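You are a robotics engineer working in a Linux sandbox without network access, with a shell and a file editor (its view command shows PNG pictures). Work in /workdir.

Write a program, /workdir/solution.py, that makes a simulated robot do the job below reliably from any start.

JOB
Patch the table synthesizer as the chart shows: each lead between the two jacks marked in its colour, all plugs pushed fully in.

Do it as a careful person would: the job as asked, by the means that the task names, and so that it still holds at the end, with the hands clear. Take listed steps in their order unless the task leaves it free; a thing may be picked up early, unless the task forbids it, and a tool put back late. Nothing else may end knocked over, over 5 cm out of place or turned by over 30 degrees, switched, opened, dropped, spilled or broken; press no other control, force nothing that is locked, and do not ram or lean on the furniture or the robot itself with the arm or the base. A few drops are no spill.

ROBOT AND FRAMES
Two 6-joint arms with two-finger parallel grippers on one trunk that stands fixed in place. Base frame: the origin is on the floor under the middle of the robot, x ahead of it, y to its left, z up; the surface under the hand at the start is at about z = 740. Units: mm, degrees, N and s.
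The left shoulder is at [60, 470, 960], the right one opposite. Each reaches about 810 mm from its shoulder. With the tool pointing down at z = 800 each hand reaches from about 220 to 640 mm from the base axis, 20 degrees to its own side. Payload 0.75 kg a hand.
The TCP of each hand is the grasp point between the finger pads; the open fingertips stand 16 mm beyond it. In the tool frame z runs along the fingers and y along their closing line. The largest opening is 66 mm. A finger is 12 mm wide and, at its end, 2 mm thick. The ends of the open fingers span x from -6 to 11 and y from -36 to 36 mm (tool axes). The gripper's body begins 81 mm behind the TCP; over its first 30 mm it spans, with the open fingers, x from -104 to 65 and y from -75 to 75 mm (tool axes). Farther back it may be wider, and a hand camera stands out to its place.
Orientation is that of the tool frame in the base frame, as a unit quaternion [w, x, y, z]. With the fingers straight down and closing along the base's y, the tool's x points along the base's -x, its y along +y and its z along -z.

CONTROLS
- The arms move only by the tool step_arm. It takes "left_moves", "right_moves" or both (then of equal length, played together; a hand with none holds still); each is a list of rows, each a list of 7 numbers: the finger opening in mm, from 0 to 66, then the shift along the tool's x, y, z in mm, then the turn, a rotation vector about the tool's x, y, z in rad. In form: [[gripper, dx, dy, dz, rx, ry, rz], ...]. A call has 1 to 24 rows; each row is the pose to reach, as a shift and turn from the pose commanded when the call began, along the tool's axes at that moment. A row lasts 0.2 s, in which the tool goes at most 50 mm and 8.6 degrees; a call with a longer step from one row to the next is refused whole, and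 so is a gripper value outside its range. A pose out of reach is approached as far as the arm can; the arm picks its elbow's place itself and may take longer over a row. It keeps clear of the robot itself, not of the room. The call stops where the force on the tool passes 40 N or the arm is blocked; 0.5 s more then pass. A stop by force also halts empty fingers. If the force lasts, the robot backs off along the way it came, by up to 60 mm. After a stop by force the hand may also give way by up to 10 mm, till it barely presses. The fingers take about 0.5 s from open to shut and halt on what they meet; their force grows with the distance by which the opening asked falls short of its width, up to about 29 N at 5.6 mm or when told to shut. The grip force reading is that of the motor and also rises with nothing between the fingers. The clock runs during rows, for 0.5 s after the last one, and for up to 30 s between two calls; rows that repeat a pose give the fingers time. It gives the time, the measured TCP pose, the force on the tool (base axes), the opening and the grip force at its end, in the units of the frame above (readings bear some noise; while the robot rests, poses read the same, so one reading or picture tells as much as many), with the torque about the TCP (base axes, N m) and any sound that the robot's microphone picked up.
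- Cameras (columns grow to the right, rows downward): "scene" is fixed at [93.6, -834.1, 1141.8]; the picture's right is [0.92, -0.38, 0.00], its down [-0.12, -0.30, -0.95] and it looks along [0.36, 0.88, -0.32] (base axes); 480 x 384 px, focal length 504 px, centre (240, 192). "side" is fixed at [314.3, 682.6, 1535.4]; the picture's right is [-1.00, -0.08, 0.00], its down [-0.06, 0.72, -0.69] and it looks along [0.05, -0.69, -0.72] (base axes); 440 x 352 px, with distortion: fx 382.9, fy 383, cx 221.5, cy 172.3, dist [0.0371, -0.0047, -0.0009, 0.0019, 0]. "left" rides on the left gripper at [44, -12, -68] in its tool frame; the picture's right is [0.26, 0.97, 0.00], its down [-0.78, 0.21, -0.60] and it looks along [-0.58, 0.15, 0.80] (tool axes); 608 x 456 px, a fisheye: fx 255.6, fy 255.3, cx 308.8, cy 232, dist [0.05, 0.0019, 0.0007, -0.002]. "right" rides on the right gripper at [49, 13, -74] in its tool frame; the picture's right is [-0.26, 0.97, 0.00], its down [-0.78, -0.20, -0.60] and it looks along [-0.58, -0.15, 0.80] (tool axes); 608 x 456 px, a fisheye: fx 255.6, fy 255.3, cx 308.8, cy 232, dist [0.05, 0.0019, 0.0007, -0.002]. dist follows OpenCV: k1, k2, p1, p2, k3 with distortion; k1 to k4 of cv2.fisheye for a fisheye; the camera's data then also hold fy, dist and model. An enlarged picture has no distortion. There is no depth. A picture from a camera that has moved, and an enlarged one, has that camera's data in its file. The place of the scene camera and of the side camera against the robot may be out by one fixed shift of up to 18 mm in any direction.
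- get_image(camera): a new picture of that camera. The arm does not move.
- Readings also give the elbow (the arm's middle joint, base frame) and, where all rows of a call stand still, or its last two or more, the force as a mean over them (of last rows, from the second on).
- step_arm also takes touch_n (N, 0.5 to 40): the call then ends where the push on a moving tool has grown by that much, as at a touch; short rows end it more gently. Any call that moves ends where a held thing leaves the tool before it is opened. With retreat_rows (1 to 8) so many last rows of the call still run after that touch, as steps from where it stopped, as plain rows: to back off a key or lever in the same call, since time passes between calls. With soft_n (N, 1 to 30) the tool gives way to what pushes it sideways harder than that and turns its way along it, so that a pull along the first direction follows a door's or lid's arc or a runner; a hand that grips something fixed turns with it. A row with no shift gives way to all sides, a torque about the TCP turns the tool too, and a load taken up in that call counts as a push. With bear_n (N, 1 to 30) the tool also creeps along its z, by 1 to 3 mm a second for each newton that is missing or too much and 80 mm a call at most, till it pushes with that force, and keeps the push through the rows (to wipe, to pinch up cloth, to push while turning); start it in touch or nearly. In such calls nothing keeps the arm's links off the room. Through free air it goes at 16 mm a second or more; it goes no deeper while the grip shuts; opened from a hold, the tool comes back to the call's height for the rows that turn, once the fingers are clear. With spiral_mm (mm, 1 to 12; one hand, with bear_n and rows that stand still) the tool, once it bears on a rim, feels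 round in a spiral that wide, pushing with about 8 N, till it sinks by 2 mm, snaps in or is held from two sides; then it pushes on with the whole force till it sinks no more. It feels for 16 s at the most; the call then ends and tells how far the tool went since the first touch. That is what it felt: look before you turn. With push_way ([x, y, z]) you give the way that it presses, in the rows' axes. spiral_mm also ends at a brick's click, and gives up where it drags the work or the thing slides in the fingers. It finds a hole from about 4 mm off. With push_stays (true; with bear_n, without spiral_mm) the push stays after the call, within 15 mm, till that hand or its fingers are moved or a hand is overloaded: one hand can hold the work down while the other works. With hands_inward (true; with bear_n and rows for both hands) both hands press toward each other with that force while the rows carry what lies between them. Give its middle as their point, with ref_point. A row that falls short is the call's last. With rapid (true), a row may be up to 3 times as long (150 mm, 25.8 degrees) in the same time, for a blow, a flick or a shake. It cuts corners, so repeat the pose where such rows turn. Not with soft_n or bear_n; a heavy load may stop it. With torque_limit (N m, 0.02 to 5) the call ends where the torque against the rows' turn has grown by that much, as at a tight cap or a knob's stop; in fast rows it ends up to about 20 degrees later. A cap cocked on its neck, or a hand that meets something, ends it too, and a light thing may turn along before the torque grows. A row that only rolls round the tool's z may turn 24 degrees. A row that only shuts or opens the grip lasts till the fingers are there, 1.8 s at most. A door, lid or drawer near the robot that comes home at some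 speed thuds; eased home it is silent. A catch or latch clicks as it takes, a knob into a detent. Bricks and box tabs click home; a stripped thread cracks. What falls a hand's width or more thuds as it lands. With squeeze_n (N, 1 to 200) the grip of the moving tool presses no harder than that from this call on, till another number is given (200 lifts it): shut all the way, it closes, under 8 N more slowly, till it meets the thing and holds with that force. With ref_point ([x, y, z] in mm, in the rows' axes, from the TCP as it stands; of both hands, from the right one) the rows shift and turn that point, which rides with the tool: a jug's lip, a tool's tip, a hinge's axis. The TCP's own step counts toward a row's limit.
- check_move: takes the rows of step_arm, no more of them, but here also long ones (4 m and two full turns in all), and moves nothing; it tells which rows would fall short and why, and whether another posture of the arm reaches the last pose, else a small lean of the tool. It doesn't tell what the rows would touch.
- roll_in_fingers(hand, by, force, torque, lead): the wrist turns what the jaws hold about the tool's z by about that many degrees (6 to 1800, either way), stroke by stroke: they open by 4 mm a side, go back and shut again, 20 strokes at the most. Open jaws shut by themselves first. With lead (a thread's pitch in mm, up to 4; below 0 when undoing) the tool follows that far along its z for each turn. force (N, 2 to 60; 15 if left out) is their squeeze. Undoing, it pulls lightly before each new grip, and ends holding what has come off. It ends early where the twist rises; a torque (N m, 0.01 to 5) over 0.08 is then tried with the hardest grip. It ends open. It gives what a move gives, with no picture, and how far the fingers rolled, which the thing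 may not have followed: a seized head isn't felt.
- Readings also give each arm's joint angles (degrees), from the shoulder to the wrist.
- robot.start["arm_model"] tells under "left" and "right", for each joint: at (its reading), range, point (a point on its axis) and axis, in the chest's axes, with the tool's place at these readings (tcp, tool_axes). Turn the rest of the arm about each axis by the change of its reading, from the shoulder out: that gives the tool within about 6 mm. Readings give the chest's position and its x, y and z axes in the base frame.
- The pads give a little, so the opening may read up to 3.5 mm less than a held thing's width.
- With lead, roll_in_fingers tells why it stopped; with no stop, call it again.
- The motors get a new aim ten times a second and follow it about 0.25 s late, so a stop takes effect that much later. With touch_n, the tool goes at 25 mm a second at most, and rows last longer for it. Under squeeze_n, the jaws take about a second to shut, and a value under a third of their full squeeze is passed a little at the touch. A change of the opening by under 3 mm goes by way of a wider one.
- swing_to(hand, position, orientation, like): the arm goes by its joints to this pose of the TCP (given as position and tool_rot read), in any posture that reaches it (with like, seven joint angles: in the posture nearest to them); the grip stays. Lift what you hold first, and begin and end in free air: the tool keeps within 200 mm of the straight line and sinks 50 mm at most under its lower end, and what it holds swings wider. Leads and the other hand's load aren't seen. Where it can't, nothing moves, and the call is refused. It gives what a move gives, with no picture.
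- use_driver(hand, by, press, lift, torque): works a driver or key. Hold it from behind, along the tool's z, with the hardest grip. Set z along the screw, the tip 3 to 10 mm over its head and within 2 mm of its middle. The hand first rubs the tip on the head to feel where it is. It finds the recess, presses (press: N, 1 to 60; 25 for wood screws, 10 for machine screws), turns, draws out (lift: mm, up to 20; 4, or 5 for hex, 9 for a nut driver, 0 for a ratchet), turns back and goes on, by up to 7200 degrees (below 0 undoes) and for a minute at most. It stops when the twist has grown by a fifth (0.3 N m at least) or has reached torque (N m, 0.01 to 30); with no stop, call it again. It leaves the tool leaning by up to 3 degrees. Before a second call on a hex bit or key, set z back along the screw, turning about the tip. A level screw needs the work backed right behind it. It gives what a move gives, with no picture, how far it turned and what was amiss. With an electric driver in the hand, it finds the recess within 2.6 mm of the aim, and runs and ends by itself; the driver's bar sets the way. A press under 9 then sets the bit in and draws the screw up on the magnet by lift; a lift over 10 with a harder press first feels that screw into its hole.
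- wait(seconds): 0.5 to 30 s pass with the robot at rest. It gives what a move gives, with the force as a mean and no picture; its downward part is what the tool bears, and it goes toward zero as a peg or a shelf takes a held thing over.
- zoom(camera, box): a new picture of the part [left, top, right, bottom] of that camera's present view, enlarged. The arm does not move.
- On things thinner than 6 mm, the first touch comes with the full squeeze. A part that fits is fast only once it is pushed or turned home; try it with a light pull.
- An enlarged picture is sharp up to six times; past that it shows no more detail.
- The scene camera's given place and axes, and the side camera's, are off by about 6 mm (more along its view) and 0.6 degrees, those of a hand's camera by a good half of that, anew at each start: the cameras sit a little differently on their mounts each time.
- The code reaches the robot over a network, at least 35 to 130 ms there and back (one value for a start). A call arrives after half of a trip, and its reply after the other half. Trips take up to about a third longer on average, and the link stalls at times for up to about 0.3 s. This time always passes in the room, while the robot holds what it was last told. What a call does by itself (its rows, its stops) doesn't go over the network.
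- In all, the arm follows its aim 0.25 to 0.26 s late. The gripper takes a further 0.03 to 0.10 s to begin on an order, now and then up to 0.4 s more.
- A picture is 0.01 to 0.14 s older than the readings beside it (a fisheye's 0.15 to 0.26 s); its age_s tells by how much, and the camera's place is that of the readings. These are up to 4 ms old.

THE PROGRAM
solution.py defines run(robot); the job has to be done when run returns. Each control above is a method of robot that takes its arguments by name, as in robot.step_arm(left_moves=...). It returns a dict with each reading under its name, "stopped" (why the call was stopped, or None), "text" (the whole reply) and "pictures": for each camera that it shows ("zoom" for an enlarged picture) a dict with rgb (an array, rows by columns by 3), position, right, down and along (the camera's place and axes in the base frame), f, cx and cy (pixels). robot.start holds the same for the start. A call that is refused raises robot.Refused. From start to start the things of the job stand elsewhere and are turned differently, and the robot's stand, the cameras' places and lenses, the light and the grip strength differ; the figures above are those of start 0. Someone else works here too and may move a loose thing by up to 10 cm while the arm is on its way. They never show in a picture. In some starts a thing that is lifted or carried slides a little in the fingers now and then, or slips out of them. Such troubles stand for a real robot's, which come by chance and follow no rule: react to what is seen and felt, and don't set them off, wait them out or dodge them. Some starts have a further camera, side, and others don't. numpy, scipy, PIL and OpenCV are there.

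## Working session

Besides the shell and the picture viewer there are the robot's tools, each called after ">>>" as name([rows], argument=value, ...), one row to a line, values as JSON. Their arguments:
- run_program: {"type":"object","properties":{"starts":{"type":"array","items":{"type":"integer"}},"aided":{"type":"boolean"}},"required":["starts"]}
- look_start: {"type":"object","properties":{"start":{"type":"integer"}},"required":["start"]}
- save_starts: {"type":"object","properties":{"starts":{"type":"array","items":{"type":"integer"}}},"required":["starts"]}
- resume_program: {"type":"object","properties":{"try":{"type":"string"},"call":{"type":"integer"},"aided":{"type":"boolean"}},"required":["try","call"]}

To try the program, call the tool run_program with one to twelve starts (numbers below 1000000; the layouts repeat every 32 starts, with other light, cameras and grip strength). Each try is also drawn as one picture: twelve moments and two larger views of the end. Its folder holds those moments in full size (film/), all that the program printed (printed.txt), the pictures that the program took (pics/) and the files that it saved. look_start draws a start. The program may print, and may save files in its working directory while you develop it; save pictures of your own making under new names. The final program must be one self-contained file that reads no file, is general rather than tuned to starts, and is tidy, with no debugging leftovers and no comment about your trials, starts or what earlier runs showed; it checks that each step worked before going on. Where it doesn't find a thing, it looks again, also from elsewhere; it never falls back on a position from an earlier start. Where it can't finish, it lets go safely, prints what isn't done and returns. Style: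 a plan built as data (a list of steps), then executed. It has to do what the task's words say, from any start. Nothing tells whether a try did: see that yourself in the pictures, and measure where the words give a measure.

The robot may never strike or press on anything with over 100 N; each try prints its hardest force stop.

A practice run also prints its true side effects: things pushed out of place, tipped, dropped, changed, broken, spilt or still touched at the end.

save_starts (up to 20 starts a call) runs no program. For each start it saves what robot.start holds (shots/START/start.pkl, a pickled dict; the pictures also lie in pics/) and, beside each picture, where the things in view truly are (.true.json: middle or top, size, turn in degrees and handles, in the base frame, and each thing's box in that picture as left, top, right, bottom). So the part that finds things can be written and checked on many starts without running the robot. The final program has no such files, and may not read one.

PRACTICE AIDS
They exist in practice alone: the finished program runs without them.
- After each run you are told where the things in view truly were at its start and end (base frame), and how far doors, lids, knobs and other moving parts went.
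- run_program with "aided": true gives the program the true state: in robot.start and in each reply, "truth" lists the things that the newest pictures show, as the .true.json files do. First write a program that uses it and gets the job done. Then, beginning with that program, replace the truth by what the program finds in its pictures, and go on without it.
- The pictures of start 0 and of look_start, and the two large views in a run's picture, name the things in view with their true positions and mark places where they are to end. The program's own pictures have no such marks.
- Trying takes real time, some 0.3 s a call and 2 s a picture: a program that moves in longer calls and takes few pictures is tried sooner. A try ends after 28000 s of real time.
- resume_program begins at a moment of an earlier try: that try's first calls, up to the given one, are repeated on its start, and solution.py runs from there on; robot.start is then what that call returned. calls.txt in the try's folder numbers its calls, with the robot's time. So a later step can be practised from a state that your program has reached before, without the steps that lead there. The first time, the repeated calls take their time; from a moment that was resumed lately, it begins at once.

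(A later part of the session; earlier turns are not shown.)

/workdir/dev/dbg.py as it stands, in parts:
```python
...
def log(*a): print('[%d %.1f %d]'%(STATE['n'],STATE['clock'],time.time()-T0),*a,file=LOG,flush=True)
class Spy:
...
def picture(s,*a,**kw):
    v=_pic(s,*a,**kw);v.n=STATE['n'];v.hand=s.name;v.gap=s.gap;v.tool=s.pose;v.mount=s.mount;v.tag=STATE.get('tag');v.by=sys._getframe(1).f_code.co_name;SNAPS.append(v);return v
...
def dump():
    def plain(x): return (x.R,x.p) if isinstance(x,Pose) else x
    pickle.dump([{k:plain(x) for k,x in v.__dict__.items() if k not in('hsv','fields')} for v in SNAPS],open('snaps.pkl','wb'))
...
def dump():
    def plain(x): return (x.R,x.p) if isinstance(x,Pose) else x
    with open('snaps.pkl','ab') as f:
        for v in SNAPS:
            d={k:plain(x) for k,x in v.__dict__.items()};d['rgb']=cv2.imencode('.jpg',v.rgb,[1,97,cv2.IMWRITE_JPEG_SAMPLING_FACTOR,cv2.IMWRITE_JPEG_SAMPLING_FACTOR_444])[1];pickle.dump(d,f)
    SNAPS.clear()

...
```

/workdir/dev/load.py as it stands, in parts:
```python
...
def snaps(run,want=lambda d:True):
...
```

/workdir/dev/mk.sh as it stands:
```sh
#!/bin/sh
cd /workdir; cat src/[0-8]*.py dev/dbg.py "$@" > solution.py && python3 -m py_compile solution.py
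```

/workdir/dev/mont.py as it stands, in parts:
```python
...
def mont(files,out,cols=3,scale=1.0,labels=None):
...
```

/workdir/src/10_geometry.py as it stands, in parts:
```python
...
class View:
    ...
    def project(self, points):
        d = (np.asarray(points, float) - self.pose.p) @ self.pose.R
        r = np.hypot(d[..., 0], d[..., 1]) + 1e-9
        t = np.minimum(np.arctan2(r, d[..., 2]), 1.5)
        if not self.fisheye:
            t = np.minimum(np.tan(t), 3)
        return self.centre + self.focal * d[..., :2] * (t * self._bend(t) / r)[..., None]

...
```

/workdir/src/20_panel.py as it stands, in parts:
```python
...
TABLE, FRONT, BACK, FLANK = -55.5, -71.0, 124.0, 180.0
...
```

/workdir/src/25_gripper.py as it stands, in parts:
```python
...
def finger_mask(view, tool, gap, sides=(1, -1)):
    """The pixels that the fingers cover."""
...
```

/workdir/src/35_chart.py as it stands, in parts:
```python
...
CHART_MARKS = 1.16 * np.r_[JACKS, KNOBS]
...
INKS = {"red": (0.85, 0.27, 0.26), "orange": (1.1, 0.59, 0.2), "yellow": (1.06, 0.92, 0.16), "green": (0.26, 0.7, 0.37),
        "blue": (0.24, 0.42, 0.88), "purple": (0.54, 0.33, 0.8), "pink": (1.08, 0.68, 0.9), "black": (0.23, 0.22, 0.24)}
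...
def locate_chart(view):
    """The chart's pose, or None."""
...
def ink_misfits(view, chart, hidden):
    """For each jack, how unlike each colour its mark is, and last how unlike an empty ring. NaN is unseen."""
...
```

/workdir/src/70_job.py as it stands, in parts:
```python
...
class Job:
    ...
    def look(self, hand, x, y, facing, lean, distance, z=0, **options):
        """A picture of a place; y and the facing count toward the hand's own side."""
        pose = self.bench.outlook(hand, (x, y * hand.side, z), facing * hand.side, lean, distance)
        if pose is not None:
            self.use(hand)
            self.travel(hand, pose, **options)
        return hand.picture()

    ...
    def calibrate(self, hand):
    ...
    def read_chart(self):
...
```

```bash
cd /workdir && ls runs/014_start14 runs/014_start14/film; cat dev/t_bias.py dev/t_cross0.py dev/load.py dev/show.py dev/wat.py dev/lg.sh dev/mont.py; ls shots/0 shots/0/pics
```

```text
runs/014_start14:
calls.pkl
calls.txt
film
film.png
log.txt
pics
printed.txt
snaps.pkl
solution.py

runs/014_start14/film:
00_0s.png
01_18s.png
02_47s.png
03_63s.png
04_82s.png
05_110s.png
06_133s.png
07_166s.png
08_199s.png
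09_239s.png
10_301s.png
11_348s.png
from load import *
def chroma_like(hsv,c):
    f=likeness(hsv,c)
    if c=='black' or (f>.9).sum()<50: return f
    ch=hsv[...,1]*hsv[...,2];k=max(3,int(v.focal[0]/55))
    top=cv2.dilate(ch*(f>.5),np.ones((k,k)))
    return np.minimum(1.5*f,1)*np.clip(ch/np.maximum(.75*top,.05),0,1)
for r in sys.argv[1:]:
    for v in snaps(r,lambda d:d['by']=='plugs_near' and d['gap']<40):
        hsv=balanced_hsv(v.rgb);m=finger_mask(v,v.tool,v.gap);o=[]
        for fn in (likeness,chroma_like):
            f=np.float32(fn(hsv,v.tag));f[m]=np.nan
            for p in find_plugs(v,f,lambda s:True)[:1]: o.append('h%5.1f d%3.0f s%.2f'%(height_of(p.middle,p.axis),np.degrees(np.arcsin(-p.axis[2])),p.support))
        print(r[-7:],v.n,v.tag,' | '.join(o))
from load import *
ims=[];labs=[]
for s in range(32):
    st=pickle.load(open(f'../shots/{s}/start.pkl','rb'))
    for side,name in ((1,'left'),(-1,'right')):
        best=None
        for cam in ('left','right','side','scene'):
            if cam not in st['pictures']: continue
            v=View(st['pictures'][cam]);g=level_grid((240,740),(130,560),744,2.5)*[1,side,1]
            px=v.project(g);ok=v.shows(px)
            if v.fisheye:
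                tool=Pose(Rotation.from_quat(np.roll(st[cam+'_tool_rot'],-1)).as_matrix(),st[cam+'_position'])
                ok&=sample(np.uint8(finger_mask(v,tool,66)),px)==0
            res=np.minimum(norm(np.gradient(px,axis=0)),norm(np.gradient(px,axis=1)))
            q=(np.minimum(res,2)*ok)[:,50:140].mean()
            if best is None or q>best[0]: best=(q,sample(v.rgb,px)*ok[...,None])
        ims.append(np.ascontiguousarray(best[1][::-1,:,::-1]));labs.append(f'{s}{name[0]}')
mont(ims,'/workdir/view/a.png',11,1,labs)
import glob,sys,pickle,json,time,os
sys.path.insert(0,'/workdir/dev')
from mont import mont
for _f in sorted(glob.glob('/workdir/src/[0-8]*.py')): exec(compile(open(_f).read(),_f,'exec'))
np.set_printoptions(precision=2,suppress=True,linewidth=200)
def snaps(run,want=lambda d:True):
    out=[];ds=[]
    with open(glob.glob(f'/workdir/runs/{run}')[0]+'/snaps.pkl','rb') as f:
        while True:
            try: d=pickle.load(f)
            except EOFError: break
            ds+=d if isinstance(d,list) else [d]
    for d in ds:
        if not want(d): continue
        v=View.__new__(View);v.__dict__={k:Pose(*x) if k in('pose','told','tool','mount') else x for k,x in d.items()};out.append(v)
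        if v.rgb.ndim<3: v.rgb=cv2.imdecode(v.rgb,1)
    return out
# show.py run n1 n2 ... : pictures with overlays
from load import *
from t_find import draw
def render(v):
    im=np.ascontiguousarray(v.rgb[...,::-1])
    for J in JACKS:
        q=v.project(J+np.array([6.3*heading(a) for a in range(0,360,45)]+[[0,0,0]]))
        if not v.fisheye:
            for u in q: cv2.circle(im,tuple(int(round(x)) for x in u),1,(0,255,0),-1)
        else: cv2.circle(im,tuple(int(round(x)) for x in q[-1]),1,(0,255,0),-1)
    if v.by=='held_plug':
        p=find_held_plug(v,v.mount,42,12);w=copy.copy(v);w.pose=v.mount
        for q in fine_outline(w,p.middle,p.axis)[:,0]: cv2.circle(im,tuple(int(round(x)) for x in q),1,(255,255,0),-1)
        t=v.tool(p.at(PIN));cv2.drawMarker(im,tuple(int(x) for x in v.project(t*[1,1,0])),(255,0,255),0,8)
        cv2.putText(im,'tip %s th%.0f s%.2f'%(t.round(1),slant_of(p),p.support),(5,40),0,.6,(0,255,255),2)
    if v.by=='plugs_near' and v.tag:
        f=likeness(balanced_hsv(v.rgb),v.tag);f[finger_mask(v,v.tool,v.gap)]=np.nan
        for p in find_plugs(v,f,lambda s:True): draw(im,v,p)
    return im
if __name__=='__main__':
    ims=[];labs=[];run=None
    for a in sys.argv[1:]:
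        if 'start' in a: run=a;continue
        lo,hi=(list(map(int,a.split('-')))*2)[:2] if '-' in a else (int(a),)*2
        for v in snaps(run,lambda d:lo<=d['n']<=hi): ims.append(render(v));labs.append('%s %d %s %s'%(run[4:],v.n,v.by,v.tag))
    c=2 if len(ims)<=4 else 3 if len(ims)<=9 else 4
    mont(ims,'/workdir/view/a.png',c,{2:1,3:.75,4:.6}[c],labs)
# wat.py run [n...] : debug scene zooms (last one if no n)
import sys,glob,json,numpy as np
from mont import mont
fs=[];args=sys.argv[1:]
def scene(run):
    out=[]
    for f in sorted(glob.glob(f'/workdir/runs/{run}/pics/*zoom*.json'),key=lambda f:int(f.split('/')[-1].split('_')[0])):
        p=json.load(open(f))['position']
        if np.linalg.norm(np.subtract(p,json.load(open(f'/workdir/runs/{run}/pics/000_scene.json'))['position']))<5: out.append(f[:-4]+'png')
    return out
for i,a in enumerate(args):
    if 'start' in a:
        S=scene(a)
        if i+1==len(args) or 'start' in args[i+1]: fs.append(S[-1])
    elif a=='all': fs+=S
    else: fs.append(S[int(a)])
c=2 if len(fs)<=4 else 3 if len(fs)<=9 else 4
mont(fs,'/workdir/view/a.png',c,{2:1.4,3:1,4:.85}[c])
#!/bin/sh
# lg.sh run from to [grep]
awk -v a=$2 -v b=$3 '{n=substr($1,2)+0; if(n>=a&&n<=b||substr($1,1,1)!="[")print}' /workdir/runs/$1/log.txt | sed 's/ lag \[[^]]*\]//; s/  */ /g; s/\[ /[/g; s/ \]/]/g; s/np.float64//; s/ cpu .*//; s/^\[\([0-9]*\) [^]]*\]/\1/' | grep -E "${4:-.}" | cut -c1-${W:-170}
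import sys,cv2,numpy as np
def mont(files,out,cols=3,scale=1.0,labels=None):
    ims=[cv2.imread(f) if isinstance(f,str) else f for f in files]
    ims=[i if i is not None else np.zeros((100,100,3),np.uint8) for i in ims]
    ims=[cv2.resize(i,None,fx=scale,fy=scale,interpolation=cv2.INTER_CUBIC if scale>1 else cv2.INTER_AREA) for i in ims]
    h=max(i.shape[0] for i in ims);w=max(i.shape[1] for i in ims)
    rows=(len(ims)+cols-1)//cols
    M=np.zeros((rows*h,cols*w,3),np.uint8)
    for k,i in enumerate(ims):
        r,c=divmod(k,cols);M[r*h:r*h+i.shape[0],c*w:c*w+i.shape[1]]=i
        lab=labels[k] if labels else (files[k][-28:] if isinstance(files[k],str) else str(k))
        cv2.putText(M,lab,(c*w+3,r*h+14),0,0.45,(0,255,255),1)
    cv2.imwrite(out,M)
if __name__=='__main__':
    mont(sys.argv[4:],sys.argv[1],int(sys.argv[2]),float(sys.argv[3]))
shots/0:
pics
start.pkl

shots/0/pics:
000_left.json
000_left.png
000_left.true.json
000_right.json
000_right.png
000_right.true.json
000_scene.json
000_scene.png
000_scene.true.json
000_side.json
000_side.png
000_side.true.json
```

View /workdir/runs/014_start19/film.png

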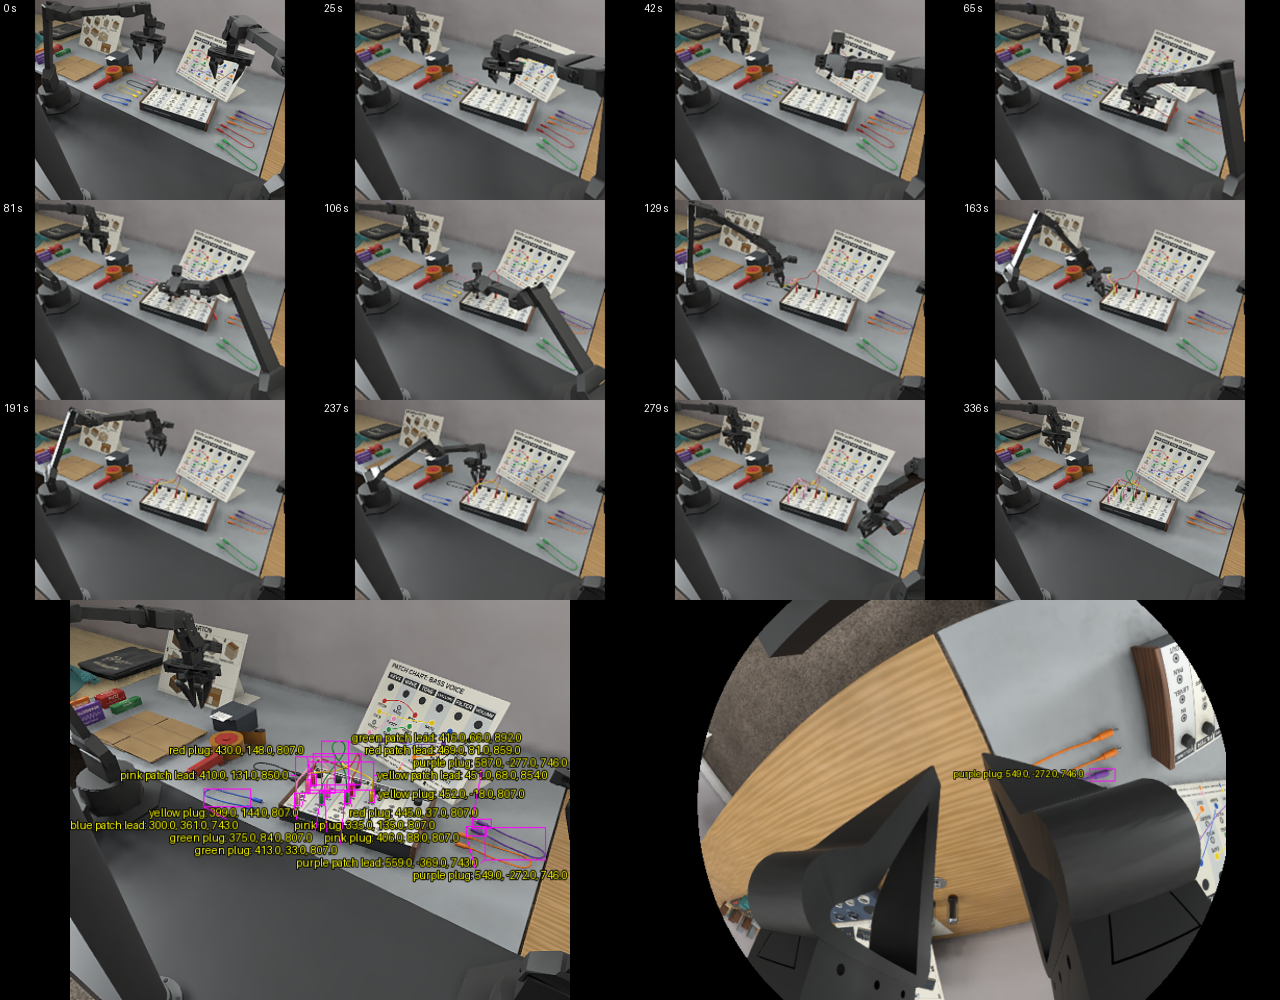

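```bash
cd /workdir/dev && cat > t_lay.py <<'E'
from load import *
import collections
P=collections.defaultdict(list)
for s in range(32):
    T={}
    for f in glob.glob(f'../shots/{s}/pics/*.true.json'):
        d=json.load(open(f));d=d if isinstance(d,list) else d.get('things',d)
        for t in d: T[(t['name'],tuple(t.get('middle',t.get('top'))))]=t
    if s==0: print([t for t in T.values() if 'synth' in t['name'] or 'red p' in t['name']])
    sy=[t for t in T.values() if 'synth' in t['name']][0]
    m=np.array(sy.get('middle',sy.get('top')));a=sy['turn']
    print(s,m[:2],a,end=' | ')
    for t in T.values():
        if 'lead' in t['name'] or 'plug' in t['name']: P[t['name']].append((s,np.array(t['middle'])-m,a))
pickle.dump(P,open('lay.pkl','wb'))
E
python3 t_lay.py
```

```text
Traceback (most recent call last):
  File "/workdir/dev/t_lay.py", line 8, in <module>
    for t in d: T[(t['name'],tuple(t.get('middle',t.get('top'))))]=t
                             ~~~~~^^^^^^^^^^^^^^^^^^^^^^^^^^^^^^
TypeError: 'NoneType' object is not iterable
```

```bash
cd /workdir/dev && python3 -c "
import json
d=json.load(open('../shots/0/pics/000_scene.true.json'))
for t in (d if isinstance(d,list) else d['things']):
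    if 'synth' in t['name'] or 'red p' in t['name']: print(str(t)[:400])"
```

```text
{'name': 'red patch lead', 'centre': [408.0, -335.0, 743.0], 'corners': [[387.0, -388.0, 742.0], [413.0, -395.0, 742.0], [437.0, -266.0, 746.0], [399.0, -262.0, 746.0]], 'top_z': 746.0, 'box': [283, 289, 346, 350]}
{'name': 'red plug', 'centre': [402.0, -239.0, 746.0], 'size': [12.0, 12.0, 50.0], 'yaw': 121.0, 'tilt': 90, 'foot_top_z': [740.0, 752.0], 'box': [273, 278, 286, 295]}
{'name': 'red plug', 'centre': [439.0, -244.0, 746.0], 'size': [12.0, 12.0, 50.0], 'yaw': 13.0, 'tilt': 90, 'foot_top_z': [740.0, 752.0], 'box': [296, 275, 310, 292]}
```

```bash
cd /workdir/dev && python3 -c "
import json
d=json.load(open('../shots/0/pics/000_scene.true.json'))
for t in (d if isinstance(d,list) else d['things']):
    if 'lead' not in t['name'] and 'plug' not in t['name']: print(str(t)[:200])"
```

```text
(no output)
```

```bash
cd /workdir && mkdir -p old/src3 && cp src/* old/src3/ && cat > dev/f3.py <<'E'
def experiment(robot):
    job=Job(robot);L,R=job.hands
    for h in (L,R):
        job.calibrate(h)
        STATE['tag']='survey'
        job.look(h,50,340,90,0,330,TABLE,opening=66,height=0)
        for x in (-45,145): h.picture(np.array([x,330*h.side,TABLE]),np.array([220,190]))
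        STATE['tag']=None
    job.read_chart();print({k:tuple(map(int,v)) for k,v in job.patches.items()})
def run(robot):
    try: experiment(Spy(robot))
    except Exception: log(traceback.format_exc());print('EXC')
    dump()
E
sh dev/mk.sh dev/f3.py
```

```text
(no output)
```

>>> run_program(starts=[34,37,40,41,42,43,46,47,48,49,52,53])

```text
start 34: the program ran to its end; ended at 44 s after 35 calls; force stops 0; side effects: none; picture: runs/015_start34/film.png
truly, at the start (base frame, mm): red patch lead middle [494.0, -340.0, 743.0]; red plug middle [444.0, -259.0, 746.0], turned 140.0 degrees; red plug middle [479.0, -243.0, 746.0], turned 46.0 degrees; yellow patch lead middle [457.0, 396.0, 743.0]; yellow plug middle [447.0, 300.0, 746.0], turned 54.0 degrees; yellow plug middle [484.0, 303.0, 746.0], turned 121.0 degrees; pink patch lead middle [650.0, 288.0, 743.0]; pink plug middle [629.0, 194.0, 746.0], turned 13.0 degrees; pink plug middle [666.0, 192.0, 746.0], turned 160.0 degrees; green patch lead middle [388.0, -327.0, 743.0]; green plug middle [364.0, -233.0, 746.0], turned 24.0 degrees; green plug middle [402.0, -231.0, 746.0], turned 172.0 degrees; purple patch lead middle [668.0, -315.0, 743.0]; purple plug middle [616.0, -233.0, 746.0], turned 177.0 degrees; purple plug middle [652.0, -219.0, 746.0], turned 42.0 degrees; blue patch lead middle [362.0, 337.0, 743.0]
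truly, at the end (base frame, mm): red patch lead middle [494.0, -340.0, 743.0]; red plug middle [444.0, -259.0, 746.0], turned 140.0 degrees; red plug middle [479.0, -243.0, 746.0], turned 46.0 degrees; yellow patch lead middle [457.0, 396.0, 743.0]; yellow plug middle [447.0, 300.0, 746.0], turned 54.0 degrees; yellow plug middle [484.0, 303.0, 746.0], turned 121.0 degrees; pink patch lead middle [650.0, 288.0, 743.0]; pink plug middle [629.0, 194.0, 746.0], turned 13.0 degrees; pink plug middle [666.0, 192.0, 746.0], turned 160.0 degrees; green patch lead middle [388.0, -327.0, 743.0]; green plug middle [364.0, -233.0, 746.0], turned 24.0 degrees; green plug middle [402.0, -231.0, 746.0], turned 172.0 degrees; purple patch lead middle [668.0, -315.0, 743.0]; purple plug middle [616.0, -233.0, 746.0], turned 177.0 degrees; purple plug middle [652.0, -219.0, 746.0], turned 42.0 degrees; blue patch lead middle [362.0, 337.0, 743.0]
{'red': (0, 8), 'orange': (15, 21), 'yellow': (1, 12), 'green': (6, 9), 'blue': (11, 16), 'purple': (7, 17), 'pink': (3, 5), 'black': (19, 20)}

start 37: the program ran to its end; ended at 54 s after 39 calls; force stops 0; side effects: none; picture: runs/015_start37/film.png
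truly, at the start (base frame, mm): red patch lead middle [426.0, -372.0, 744.0]; red plug middle [379.0, -288.0, 746.0], turned -166.0 degrees; red plug middle [431.0, -272.0, 746.0], turned -172.0 degrees; yellow patch lead middle [416.0, 342.0, 743.0]; yellow plug middle [401.0, 247.0, 746.0], turned 51.0 degrees; yellow plug middle [439.0, 248.0, 746.0], turned 118.0 degrees; pink patch lead middle [609.0, 287.0, 743.0]; pink plug middle [559.0, 204.0, 746.0], turned -5.0 degrees; pink plug middle [595.0, 191.0, 746.0], turned 142.0 degrees; green patch lead middle [389.0, -364.0, 745.0]; green plug middle [307.0, -324.0, 746.0], turned -106.0 degrees; green plug middle [327.0, -292.0, 747.0], turned -105.0 degrees; purple patch lead middle [608.0, -365.0, 743.0]; purple plug middle [600.0, -268.0, 746.0], turned 160.0 degrees; purple plug middle [638.0, -273.0, 746.0], turned 28.0 degrees; blue patch lead middle [303.0, 297.0, 743.0]
truly, at the end (base frame, mm): red patch lead middle [426.0, -372.0, 744.0]; red plug middle [379.0, -288.0, 746.0], turned -166.0 degrees; red plug middle [431.0, -272.0, 746.0], turned -172.0 degrees; yellow patch lead middle [416.0, 342.0, 743.0]; yellow plug middle [401.0, 247.0, 746.0], turned 51.0 degrees; yellow plug middle [439.0, 248.0, 746.0], turned 118.0 degrees; pink patch lead middle [609.0, 287.0, 743.0]; pink plug middle [559.0, 204.0, 746.0], turned -5.0 degrees; pink plug middle [595.0, 191.0, 746.0], turned 142.0 degrees; green patch lead middle [389.0, -364.0, 745.0]; green plug middle [307.0, -324.0, 746.0], turned -106.0 degrees; green plug middle [327.0, -292.0, 747.0], turned -105.0 degrees; purple patch lead middle [608.0, -365.0, 743.0]; purple plug middle [600.0, -268.0, 746.0], turned 160.0 degrees; purple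 plug middle [638.0, -273.0, 746.0], turned 28.0 degrees; blue patch lead middle [303.0, 297.0, 743.0]
{'red': (0, 8), 'orange': (15, 21), 'yellow': (1, 12), 'green': (6, 9), 'blue': (11, 16), 'purple': (7, 17), 'pink': (3, 5), 'black': (19, 20)}

start 40: the program ran to its end; ended at 45 s after 35 calls; force stops 0; side effects: none; picture: runs/015_start40/film.png
truly, at the start (base frame, mm): red patch lead middle [410.0, -302.0, 743.0]; red plug middle [381.0, -210.0, 746.0], turned 134.0 degrees; red plug middle [419.0, -206.0, 746.0], turned 26.0 degrees; yellow patch lead middle [435.0, 417.0, 748.0]; yellow plug middle [386.0, 342.0, 746.0], turned 155.0 degrees; yellow plug middle [416.0, 322.0, 746.0], turned 172.0 degrees; pink patch lead middle [638.0, 397.0, 743.0]; pink plug middle [589.0, 313.0, 746.0], turned -4.0 degrees; pink plug middle [625.0, 301.0, 746.0], turned 142.0 degrees; green patch lead middle [331.0, -326.0, 743.0]; green plug middle [298.0, -234.0, 746.0], turned 29.0 degrees; green plug middle [336.0, -229.0, 746.0], turned 177.0 degrees; purple patch lead middle [576.0, -288.0, 743.0]; purple plug middle [569.0, -191.0, 746.0], turned 148.0 degrees; purple plug middle [607.0, -196.0, 746.0], turned 13.0 degrees; blue patch lead middle [342.0, 412.0, 743.0]
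truly, at the end (base frame, mm): red patch lead middle [410.0, -302.0, 743.0]; red plug middle [381.0, -210.0, 746.0], turned 134.0 degrees; red plug middle [419.0, -206.0, 746.0], turned 26.0 degrees; yellow patch lead middle [435.0, 417.0, 748.0]; yellow plug middle [386.0, 342.0, 746.0], turned 155.0 degrees; yellow plug middle [416.0, 322.0, 746.0], turned 172.0 degrees; pink patch lead middle [638.0, 397.0, 743.0]; pink plug middle [589.0, 313.0, 746.0], turned -4.0 degrees; pink plug middle [625.0, 301.0, 746.0], turned 142.0 degrees; green patch lead middle [331.0, -326.0, 743.0]; green plug middle [298.0, -234.0, 746.0], turned 29.0 degrees; green plug middle [336.0, -229.0, 746.0], turned 177.0 degrees; purple patch lead middle [576.0, -288.0, 743.0]; purple plug middle [569.0, -191.0, 746.0], turned 148.0 degrees; purple plug middle [607.0, -196.0, 746.0], turned 13.0 degrees; blue patch lead middle [342.0, 412.0, 743.0]
{'red': (0, 8), 'orange': (15, 21), 'yellow': (1, 12), 'green': (6, 9), 'blue': (11, 16), 'purple': (7, 17), 'pink': (3, 5), 'black': (19, 20)}

start 41: the program ran to its end; ended at 46 s after 35 calls; force stops 0; side effects: none; picture: runs/015_start41/film.png
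truly, at the start (base frame, mm): red patch lead middle [436.0, -306.0, 743.0]; red plug middle [413.0, -212.0, 746.0], turned 101.0 degrees; red plug middle [451.0, -211.0, 746.0], turned 53.0 degrees; yellow patch lead middle [451.0, 440.0, 744.0]; yellow plug middle [439.0, 345.0, 746.0], turned 3.0 degrees; yellow plug middle [473.0, 344.0, 746.0], turned 4.0 degrees; pink patch lead middle [634.0, 440.0, 745.0]; pink plug middle [650.0, 343.0, 746.0], turned 12.0 degrees; pink plug middle [685.0, 359.0, 746.0], turned 22.0 degrees; green patch lead middle [355.0, -296.0, 743.0]; green plug middle [332.0, -201.0, 746.0], turned 23.0 degrees; green plug middle [370.0, -200.0, 746.0], turned 171.0 degrees; purple patch lead middle [583.0, -288.0, 743.0]; purple plug middle [599.0, -195.0, 746.0], turned -5.0 degrees; purple plug middle [628.0, -200.0, 746.0], turned 140.0 degrees; blue patch lead middle [408.0, 450.0, 744.0]
truly, at the end (base frame, mm): red patch lead middle [436.0, -306.0, 743.0]; red plug middle [413.0, -212.0, 746.0], turned 101.0 degrees; red plug middle [451.0, -211.0, 746.0], turned 53.0 degrees; yellow patch lead middle [451.0, 440.0, 744.0]; yellow plug middle [439.0, 345.0, 746.0], turned 3.0 degrees; yellow plug middle [473.0, 344.0, 746.0], turned 4.0 degrees; pink patch lead middle [634.0, 440.0, 745.0]; pink plug middle [650.0, 343.0, 746.0], turned 12.0 degrees; pink plug middle [685.0, 359.0, 746.0], turned 22.0 degrees; green patch lead middle [355.0, -296.0, 743.0]; green plug middle [332.0, -201.0, 746.0], turned 23.0 degrees; green plug middle [370.0, -200.0, 746.0], turned 171.0 degrees; purple patch lead middle [583.0, -288.0, 743.0]; purple plug middle [599.0, -195.0, 746.0], turned -5.0 degrees; purple plug middle [628.0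, -200.0, 746.0], turned 140.0 degrees; blue patch lead middle [408.0, 450.0, 744.0]
{'red': (0, 8), 'orange': (15, 21), 'yellow': (1, 12), 'green': (6, 9), 'blue': (11, 16), 'purple': (7, 17), 'pink': (3, 5), 'black': (19, 20)}

start 42: the program ran to its end; ended at 49 s after 35 calls; force stops 0; side effects: none; picture: runs/015_start42/film.png
truly, at the start (base frame, mm): red patch lead middle [298.0, -212.0, 743.0]; red plug middle [296.0, -115.0, 746.0], turned 8.0 degrees; red plug middle [334.0, -122.0, 746.0], turned 46.0 degrees; yellow patch lead middle [420.0, 493.0, 743.0]; yellow plug middle [393.0, 400.0, 746.0], turned 28.0 degrees; yellow plug middle [431.0, 396.0, 746.0], turned 127.0 degrees; pink patch lead middle [662.0, 445.0, 743.0]; pink plug middle [606.0, 366.0, 746.0], turned -9.0 degrees; pink plug middle [640.0, 350.0, 746.0], turned 137.0 degrees; green patch lead middle [322.0, -120.0, 744.0]; green plug middle [319.0, -23.0, 746.0], turned -9.0 degrees; green plug middle [356.0, -30.0, 746.0], turned -7.0 degrees; purple patch lead middle [554.0, -207.0, 743.0]; purple plug middle [543.0, -111.0, 746.0], turned 151.0 degrees; purple plug middle [581.0, -114.0, 746.0], turned 16.0 degrees; blue patch lead middle [349.0, 445.0, 743.0]
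truly, at the end (base frame, mm): red patch lead middle [298.0, -212.0, 743.0]; red plug middle [296.0, -115.0, 746.0], turned 8.0 degrees; red plug middle [334.0, -122.0, 746.0], turned 46.0 degrees; yellow patch lead middle [420.0, 493.0, 743.0]; yellow plug middle [393.0, 400.0, 746.0], turned 28.0 degrees; yellow plug middle [431.0, 396.0, 746.0], turned 127.0 degrees; pink patch lead middle [662.0, 445.0, 743.0]; pink plug middle [606.0, 366.0, 746.0], turned -9.0 degrees; pink plug middle [640.0, 350.0, 746.0], turned 137.0 degrees; green patch lead middle [322.0, -120.0, 744.0]; green plug middle [319.0, -23.0, 746.0], turned -9.0 degrees; green plug middle [356.0, -30.0, 746.0], turned -7.0 degrees; purple patch lead middle [554.0, -207.0, 743.0]; purple plug middle [543.0, -111.0, 746.0], turned 151.0 degrees; purple plug middle [581.0, -114.0, 746.0], turned 16.0 degrees; blue patch lead middle [349.0, 445.0, 743.0]
{'red': (0, 8), 'orange': (15, 21), 'yellow': (1, 12), 'green': (6, 9), 'blue': (11, 16), 'purple': (7, 17), 'pink': (3, 5), 'black': (19, 20)}

start 43: the program ran to its end; ended at 59 s after 49 calls; force stops 0; side effects: none; picture: runs/015_start43/film.png
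truly, at the start (base frame, mm): red patch lead middle [451.0, -346.0, 743.0]; red plug middle [447.0, -249.0, 746.0], turned 116.0 degrees; red plug middle [485.0, -255.0, 746.0], turned 12.0 degrees; yellow patch lead middle [361.0, 338.0, 745.0]; yellow plug middle [344.0, 243.0, 746.0], turned 179.0 degrees; yellow plug middle [382.0, 243.0, 746.0], turned -166.0 degrees; pink patch lead middle [626.0, 339.0, 743.0]; pink plug middle [665.0, 250.0, 746.0], turned 53.0 degrees; pink plug middle [696.0, 271.0, 746.0], turned -167.0 degrees; green patch lead middle [375.0, -352.0, 743.0]; green plug middle [338.0, -262.0, 746.0], turned 31.0 degrees; green plug middle [375.0, -255.0, 746.0], turned -180.0 degrees; purple patch lead middle [614.0, -365.0, 743.0]; purple plug middle [591.0, -270.0, 746.0], turned 158.0 degrees; purple plug middle [629.0, -269.0, 746.0], turned 23.0 degrees; blue patch lead middle [384.0, 261.0, 743.0]
truly, at the end (base frame, mm): red patch lead middle [451.0, -346.0, 743.0]; red plug middle [447.0, -249.0, 746.0], turned 116.0 degrees; red plug middle [485.0, -255.0, 746.0], turned 12.0 degrees; yellow patch lead middle [361.0, 338.0, 745.0]; yellow plug middle [344.0, 243.0, 746.0], turned 179.0 degrees; yellow plug middle [382.0, 243.0, 746.0], turned -166.0 degrees; pink patch lead middle [626.0, 339.0, 743.0]; pink plug middle [665.0, 250.0, 746.0], turned 53.0 degrees; pink plug middle [696.0, 271.0, 746.0], turned -167.0 degrees; green patch lead middle [375.0, -352.0, 743.0]; green plug middle [338.0, -262.0, 746.0], turned 31.0 degrees; green plug middle [375.0, -255.0, 746.0], turned -180.0 degrees; purple patch lead middle [614.0, -365.0, 743.0]; purple plug middle [591.0, -270.0, 746.0], turned 158.0 degrees; purple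 plug middle [629.0, -269.0, 746.0], turned 23.0 degrees; blue patch lead middle [384.0, 261.0, 743.0]
{'red': (0, 8), 'orange': (15, 21), 'yellow': (1, 12), 'green': (6, 9), 'blue': (11, 16), 'purple': (7, 17), 'pink': (3, 5), 'black': (19, 20)}

start 46: the program ran to its end; ended at 50 s after 39 calls; force stops 0; side effects: none; picture: runs/015_start46/film.png
truly, at the start (base frame, mm): red patch lead middle [432.0, -313.0, 744.0]; red plug middle [394.0, -225.0, 746.0], turned -165.0 degrees; red plug middle [429.0, -217.0, 746.0], turned -168.0 degrees; yellow patch lead middle [458.0, 392.0, 745.0]; yellow plug middle [409.0, 316.0, 746.0], turned -39.0 degrees; yellow plug middle [444.0, 298.0, 747.0], turned -28.0 degrees; pink patch lead middle [537.0, 297.0, 743.0]; pink plug middle [580.0, 210.0, 746.0], turned 142.0 degrees; pink plug middle [611.0, 233.0, 746.0], turned -155.0 degrees; green patch lead middle [338.0, -338.0, 743.0]; green plug middle [304.0, -247.0, 746.0], turned 29.0 degrees; green plug middle [342.0, -241.0, 746.0], turned 177.0 degrees; purple patch lead middle [558.0, -352.0, 743.0]; purple plug middle [583.0, -258.0, 746.0], turned 130.0 degrees; purple plug middle [617.0, -275.0, 746.0], turned -5.0 degrees; blue patch lead middle [342.0, 365.0, 743.0]
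truly, at the end (base frame, mm): red patch lead middle [432.0, -313.0, 744.0]; red plug middle [394.0, -225.0, 746.0], turned -165.0 degrees; red plug middle [429.0, -217.0, 746.0], turned -168.0 degrees; yellow patch lead middle [458.0, 392.0, 745.0]; yellow plug middle [409.0, 316.0, 746.0], turned -39.0 degrees; yellow plug middle [444.0, 298.0, 747.0], turned -28.0 degrees; pink patch lead middle [537.0, 297.0, 743.0]; pink plug middle [580.0, 210.0, 746.0], turned 142.0 degrees; pink plug middle [611.0, 233.0, 746.0], turned -155.0 degrees; green patch lead middle [338.0, -338.0, 743.0]; green plug middle [304.0, -247.0, 746.0], turned 29.0 degrees; green plug middle [342.0, -241.0, 746.0], turned 177.0 degrees; purple patch lead middle [558.0, -352.0, 743.0]; purple plug middle [583.0, -258.0, 746.0], turned 130.0 degrees; purple plug middle [617.0, -275.0, 746.0], turned -5.0 degrees; blue patch lead middle [342.0, 365.0, 743.0]
{'red': (0, 8), 'orange': (15, 21), 'yellow': (1, 12), 'green': (6, 9), 'blue': (11, 16), 'purple': (7, 17), 'pink': (3, 5), 'black': (19, 20)}

start 47: the program ran to its end; ended at 44 s after 35 calls; force stops 0; side effects: none; picture: runs/015_start47/film.png
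truly, at the start (base frame, mm): red patch lead middle [417.0, -324.0, 743.0]; red plug middle [398.0, -229.0, 746.0], turned 128.0 degrees; red plug middle [436.0, -229.0, 746.0], turned 20.0 degrees; yellow patch lead middle [382.0, 393.0, 743.0]; yellow plug middle [368.0, 297.0, 746.0], turned 36.0 degrees; yellow plug middle [405.0, 299.0, 746.0], turned 135.0 degrees; pink patch lead middle [558.0, 332.0, 744.0]; pink plug middle [594.0, 241.0, 746.0], turned -107.0 degrees; pink plug middle [624.0, 263.0, 746.0], turned -93.0 degrees; green patch lead middle [325.0, -333.0, 743.0]; green plug middle [319.0, -237.0, 746.0], turned 13.0 degrees; green plug middle [356.0, -242.0, 746.0], turned 161.0 degrees; purple patch lead middle [582.0, -307.0, 743.0]; purple plug middle [594.0, -211.0, 746.0], turned 137.0 degrees; purple plug middle [630.0, -223.0, 746.0], turned 2.0 degrees; blue patch lead middle [277.0, 339.0, 743.0]
truly, at the end (base frame, mm): red patch lead middle [417.0, -324.0, 743.0]; red plug middle [398.0, -229.0, 746.0], turned 128.0 degrees; red plug middle [436.0, -229.0, 746.0], turned 20.0 degrees; yellow patch lead middle [382.0, 393.0, 743.0]; yellow plug middle [368.0, 297.0, 746.0], turned 36.0 degrees; yellow plug middle [405.0, 299.0, 746.0], turned 135.0 degrees; pink patch lead middle [558.0, 332.0, 744.0]; pink plug middle [594.0, 241.0, 746.0], turned -107.0 degrees; pink plug middle [624.0, 263.0, 746.0], turned -93.0 degrees; green patch lead middle [325.0, -333.0, 743.0]; green plug middle [319.0, -237.0, 746.0], turned 13.0 degrees; green plug middle [356.0, -242.0, 746.0], turned 161.0 degrees; purple patch lead middle [582.0, -307.0, 743.0]; purple plug middle [594.0, -211.0, 746.0], turned 137.0 degrees; purple plug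 middle [630.0, -223.0, 746.0], turned 2.0 degrees; blue patch lead middle [277.0, 339.0, 743.0]
{'red': (0, 8), 'orange': (15, 21), 'yellow': (1, 12), 'green': (6, 9), 'blue': (11, 16), 'purple': (7, 17), 'pink': (3, 5), 'black': (19, 20)}

start 48: the program ran to its end; ended at 43 s after 35 calls; force stops 0; side effects: none; picture: runs/015_start48/film.png
truly, at the start (base frame, mm): red patch lead middle [533.0, -195.0, 748.0]; red plug middle [462.0, -131.0, 746.0], turned -127.0 degrees; red plug middle [482.0, -121.0, 747.0], turned -142.0 degrees; yellow patch lead middle [476.0, 478.0, 743.0]; yellow plug middle [441.0, 388.0, 746.0], turned 23.0 degrees; yellow plug middle [479.0, 381.0, 746.0], turned 123.0 degrees; pink patch lead middle [700.0, 338.0, 743.0]; pink plug middle [652.0, 253.0, 746.0], turned -3.0 degrees; pink plug middle [688.0, 241.0, 746.0], turned 143.0 degrees; green patch lead middle [389.0, -224.0, 743.0]; green plug middle [352.0, -135.0, 746.0], turned 32.0 degrees; green plug middle [389.0, -127.0, 746.0], turned -180.0 degrees; purple patch lead middle [616.0, -219.0, 743.0]; purple plug middle [601.0, -123.0, 746.0], turned 128.0 degrees; purple plug middle [639.0, -124.0, 746.0], turned 43.0 degrees; blue patch lead middle [346.0, 462.0, 743.0]
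truly, at the end (base frame, mm): red patch lead middle [533.0, -195.0, 748.0]; red plug middle [462.0, -131.0, 746.0], turned -127.0 degrees; red plug middle [482.0, -121.0, 747.0], turned -142.0 degrees; yellow patch lead middle [476.0, 478.0, 743.0]; yellow plug middle [441.0, 388.0, 746.0], turned 23.0 degrees; yellow plug middle [479.0, 381.0, 746.0], turned 123.0 degrees; pink patch lead middle [700.0, 338.0, 743.0]; pink plug middle [652.0, 253.0, 746.0], turned -3.0 degrees; pink plug middle [688.0, 241.0, 746.0], turned 143.0 degrees; green patch lead middle [389.0, -224.0, 743.0]; green plug middle [352.0, -135.0, 746.0], turned 32.0 degrees; green plug middle [389.0, -127.0, 746.0], turned -180.0 degrees; purple patch lead middle [616.0, -219.0, 743.0]; purple plug middle [601.0, -123.0, 746.0], turned 128.0 degrees; purple plug middle [639.0, -124.0, 746.0], turned 43.0 degrees; blue patch lead middle [346.0, 462.0, 743.0]
{'red': (0, 8), 'orange': (15, 21), 'yellow': (1, 12), 'green': (6, 9), 'blue': (11, 16), 'purple': (7, 17), 'pink': (3, 5), 'black': (19, 20)}

start 49: the program ran to its end; ended at 75 s after 53 calls; force stops 0; side effects: none; picture: runs/015_start49/film.png
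truly, at the start (base frame, mm): red patch lead middle [392.0, -241.0, 743.0]; red plug middle [377.0, -145.0, 746.0], turned 126.0 degrees; red plug middle [415.0, -147.0, 746.0], turned 18.0 degrees; yellow patch lead middle [418.0, 447.0, 743.0]; yellow plug middle [394.0, 353.0, 746.0], turned 30.0 degrees; yellow plug middle [432.0, 351.0, 746.0], turned 130.0 degrees; pink patch lead middle [571.0, 472.0, 743.0]; pink plug middle [549.0, 378.0, 746.0], turned 16.0 degrees; pink plug middle [586.0, 376.0, 746.0], turned 156.0 degrees; green patch lead middle [293.0, -266.0, 743.0]; green plug middle [289.0, -168.0, 746.0], turned 12.0 degrees; green plug middle [327.0, -175.0, 746.0], turned 160.0 degrees; purple patch lead middle [555.0, -241.0, 744.0]; purple plug middle [571.0, -146.0, 746.0], turned -22.0 degrees; purple plug middle [606.0, -158.0, 746.0], turned -21.0 degrees; blue patch lead middle [316.0, 471.0, 743.0]
truly, at the end (base frame, mm): red patch lead middle [392.0, -241.0, 743.0]; red plug middle [377.0, -145.0, 746.0], turned 126.0 degrees; red plug middle [415.0, -147.0, 746.0], turned 18.0 degrees; yellow patch lead middle [418.0, 447.0, 743.0]; yellow plug middle [394.0, 353.0, 746.0], turned 30.0 degrees; yellow plug middle [432.0, 351.0, 746.0], turned 130.0 degrees; pink patch lead middle [571.0, 472.0, 743.0]; pink plug middle [549.0, 378.0, 746.0], turned 16.0 degrees; pink plug middle [586.0, 376.0, 746.0], turned 156.0 degrees; green patch lead middle [293.0, -266.0, 743.0]; green plug middle [289.0, -168.0, 746.0], turned 12.0 degrees; green plug middle [327.0, -175.0, 746.0], turned 160.0 degrees; purple patch lead middle [555.0, -241.0, 744.0]; purple plug middle [571.0, -146.0, 746.0], turned -22.0 degrees; purple plug middle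 [606.0, -158.0, 746.0], turned -21.0 degrees; blue patch lead middle [316.0, 471.0, 743.0]
EXC

start 52: the program ran to its end; ended at 41 s after 35 calls; force stops 0; side effects: none; picture: runs/015_start52/film.png
truly, at the start (base frame, mm): red patch lead middle [425.0, -458.0, 743.0]; red plug middle [414.0, -362.0, 746.0], turned 124.0 degrees; red plug middle [451.0, -365.0, 746.0], turned 15.0 degrees; yellow patch lead middle [420.0, 235.0, 744.0]; yellow plug middle [444.0, 144.0, 746.0], turned -156.0 degrees; yellow plug middle [471.0, 152.0, 746.0], turned -157.0 degrees; pink patch lead middle [684.0, 269.0, 743.0]; pink plug middle [655.0, 176.0, 746.0], turned 9.0 degrees; pink plug middle [693.0, 172.0, 746.0], turned 156.0 degrees; green patch lead middle [334.0, -448.0, 743.0]; green plug middle [334.0, -350.0, 746.0], turned 9.0 degrees; green plug middle [371.0, -358.0, 746.0], turned 157.0 degrees; purple patch lead middle [633.0, -431.0, 743.0]; purple plug middle [588.0, -345.0, 746.0], turned 172.0 degrees; purple plug middle [625.0, -335.0, 746.0], turned 37.0 degrees; blue patch lead middle [376.0, 242.0, 744.0]
truly, at the end (base frame, mm): red patch lead middle [425.0, -458.0, 743.0]; red plug middle [414.0, -362.0, 746.0], turned 124.0 degrees; red plug middle [451.0, -365.0, 746.0], turned 15.0 degrees; yellow patch lead middle [420.0, 235.0, 744.0]; yellow plug middle [444.0, 144.0, 746.0], turned -156.0 degrees; yellow plug middle [471.0, 152.0, 746.0], turned -157.0 degrees; pink patch lead middle [684.0, 269.0, 743.0]; pink plug middle [655.0, 176.0, 746.0], turned 9.0 degrees; pink plug middle [693.0, 172.0, 746.0], turned 156.0 degrees; green patch lead middle [334.0, -448.0, 743.0]; green plug middle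 [334.0, -350.0, 746.0], turned 9.0 degrees; green plug middle [371.0, -358.0, 746.0], turned 157.0 degrees; purple patch lead middle [633.0, -431.0, 743.0]; purple plug middle [588.0, -345.0, 746.0], turned 172.0 degrees; purple plug middle [625.0, -335.0, 746.0], turned 37.0 degrees; blue patch lead middle [376.0, 242.0, 744.0]
{'red': (0, 8), 'orange': (15, 21), 'yellow': (1, 12), 'green': (6, 9), 'blue': (11, 16), 'purple': (7, 17), 'pink': (3, 5), 'black': (19, 20)}

start 53: the program ran to its end; ended at 45 s after 35 calls; force stops 0; side effects: none; picture: runs/015_start53/film.png
truly, at the start (base frame, mm): red patch lead middle [390.0, -307.0, 743.0]; red plug middle [376.0, -211.0, 746.0], turned 118.0 degrees; red plug middle [414.0, -213.0, 746.0], turned 20.0 degrees; yellow patch lead middle [368.0, 349.0, 744.0]; yellow plug middle [377.0, 252.0, 746.0], turned -167.0 degrees; yellow plug middle [410.0, 263.0, 746.0], turned -165.0 degrees; pink patch lead middle [720.0, 322.0, 743.0]; pink plug middle [650.0, 255.0, 746.0], turned -20.0 degrees; pink plug middle [681.0, 233.0, 746.0], turned 127.0 degrees; green patch lead middle [338.0, -376.0, 743.0]; green plug middle [320.0, -281.0, 746.0], turned 20.0 degrees; green plug middle [358.0, -281.0, 746.0], turned 168.0 degrees; purple patch lead middle [608.0, -292.0, 743.0]; purple plug middle [580.0, -199.0, 746.0], turned 161.0 degrees; purple plug middle [617.0, -195.0, 746.0], turned 26.0 degrees; blue patch lead middle [326.0, 370.0, 744.0]
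truly, at the end (base frame, mm): red patch lead middle [390.0, -307.0, 743.0]; red plug middle [376.0, -211.0, 746.0], turned 118.0 degrees; red plug middle [414.0, -213.0, 746.0], turned 20.0 degrees; yellow patch lead middle [368.0, 349.0, 744.0]; yellow plug middle [377.0, 252.0, 746.0], turned -167.0 degrees; yellow plug middle [410.0, 263.0, 746.0], turned -165.0 degrees; pink patch lead middle [720.0, 322.0, 743.0]; pink plug middle [650.0, 255.0, 746.0], turned -20.0 degrees; pink plug middle [681.0, 233.0, 746.0], turned 127.0 degrees; green patch lead middle [338.0, -376.0, 743.0]; green plug middle [320.0, -281.0, 746.0], turned 20.0 degrees; green plug middle [358.0, -281.0, 746.0], turned 168.0 degrees; purple patch lead middle [608.0, -292.0, 743.0]; purple plug middle [580.0, -199.0, 746.0], turned 161.0 degrees; purple plug middle [617.0, -195.0, 746.0], turned 26.0 degrees; blue patch lead middle [326.0, 370.0, 744.0]
{'red': (0, 8), 'orange': (15, 21), 'yellow': (1, 12), 'green': (6, 9), 'blue': (11, 16), 'purple': (7, 17), 'pink': (3, 5), 'black': (19, 20)}
```

```bash
cd /workdir/dev; tail -5 ../runs/015_start49/log.txt; cat > t6.py <<'E'
from load import *
ims=[];labs=[]
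for r in ('015_start49','015_start43','015_start37','015_start46'):
    S=snaps(r,lambda d:d['by']=='read_chart')
    for v in S[:3 if r[-2:] in('49','43') else 1]:
        ch=locate_chart(v);im=np.ascontiguousarray(v.rgb[...,::-1])
        print(r,v.n,ch and ch.p)
        if ch is not None:
            hid=finger_mask(v,v.tool,v.gap)
            m=ink_misfits(v,ch,hid)
            truth={'red': (0, 8), 'orange': (15, 21), 'yellow': (1, 12), 'green': (6, 9), 'blue': (11, 16), 'purple': (7, 17), 'pink': (3, 5), 'black': (19, 20)}
            k=np.full(24,8)
            for i,c in enumerate(INKS): k[list(truth[c])]=i
            for j in range(24):
                if not m[j,k[j]]<=min(m[j].min()+.05,.4): print('   jack',j,'kind',k[j],m[j])
            for u in v.project(ch(CHART_MARKS)): cv2.circle(im,tuple(int(round(x)) for x in u),1,(0,255,0),-1)
        ims.append(im);labs.append(r+' %d'%v.n)
mont(ims,'/workdir/view/a.png',3,.75,labs)
E
python3 t6.py
```

```text
    ~~~~~~~~~~~~~~^^
  File "solution.py", line 1072, in read_chart
    raise Setback("the chart could not be read")
<run_path>.Setback: the chart could not be read

015_start49 35 None
015_start49 39 None
015_start49 42 None
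015_start43 35 None
015_start43 39 None
015_start43 42 None
015_start37 35 None
015_start46 35 [351.45  30.19  52.83]
   jack 19 kind 7 [0.87 1.16 1.29 0.73 0.84 0.84 1.33 0.31 0.  ]
   jack 20 kind 7 [0.74 1.03 1.15 0.61 0.76 0.73 1.2  0.23 0.16]
```

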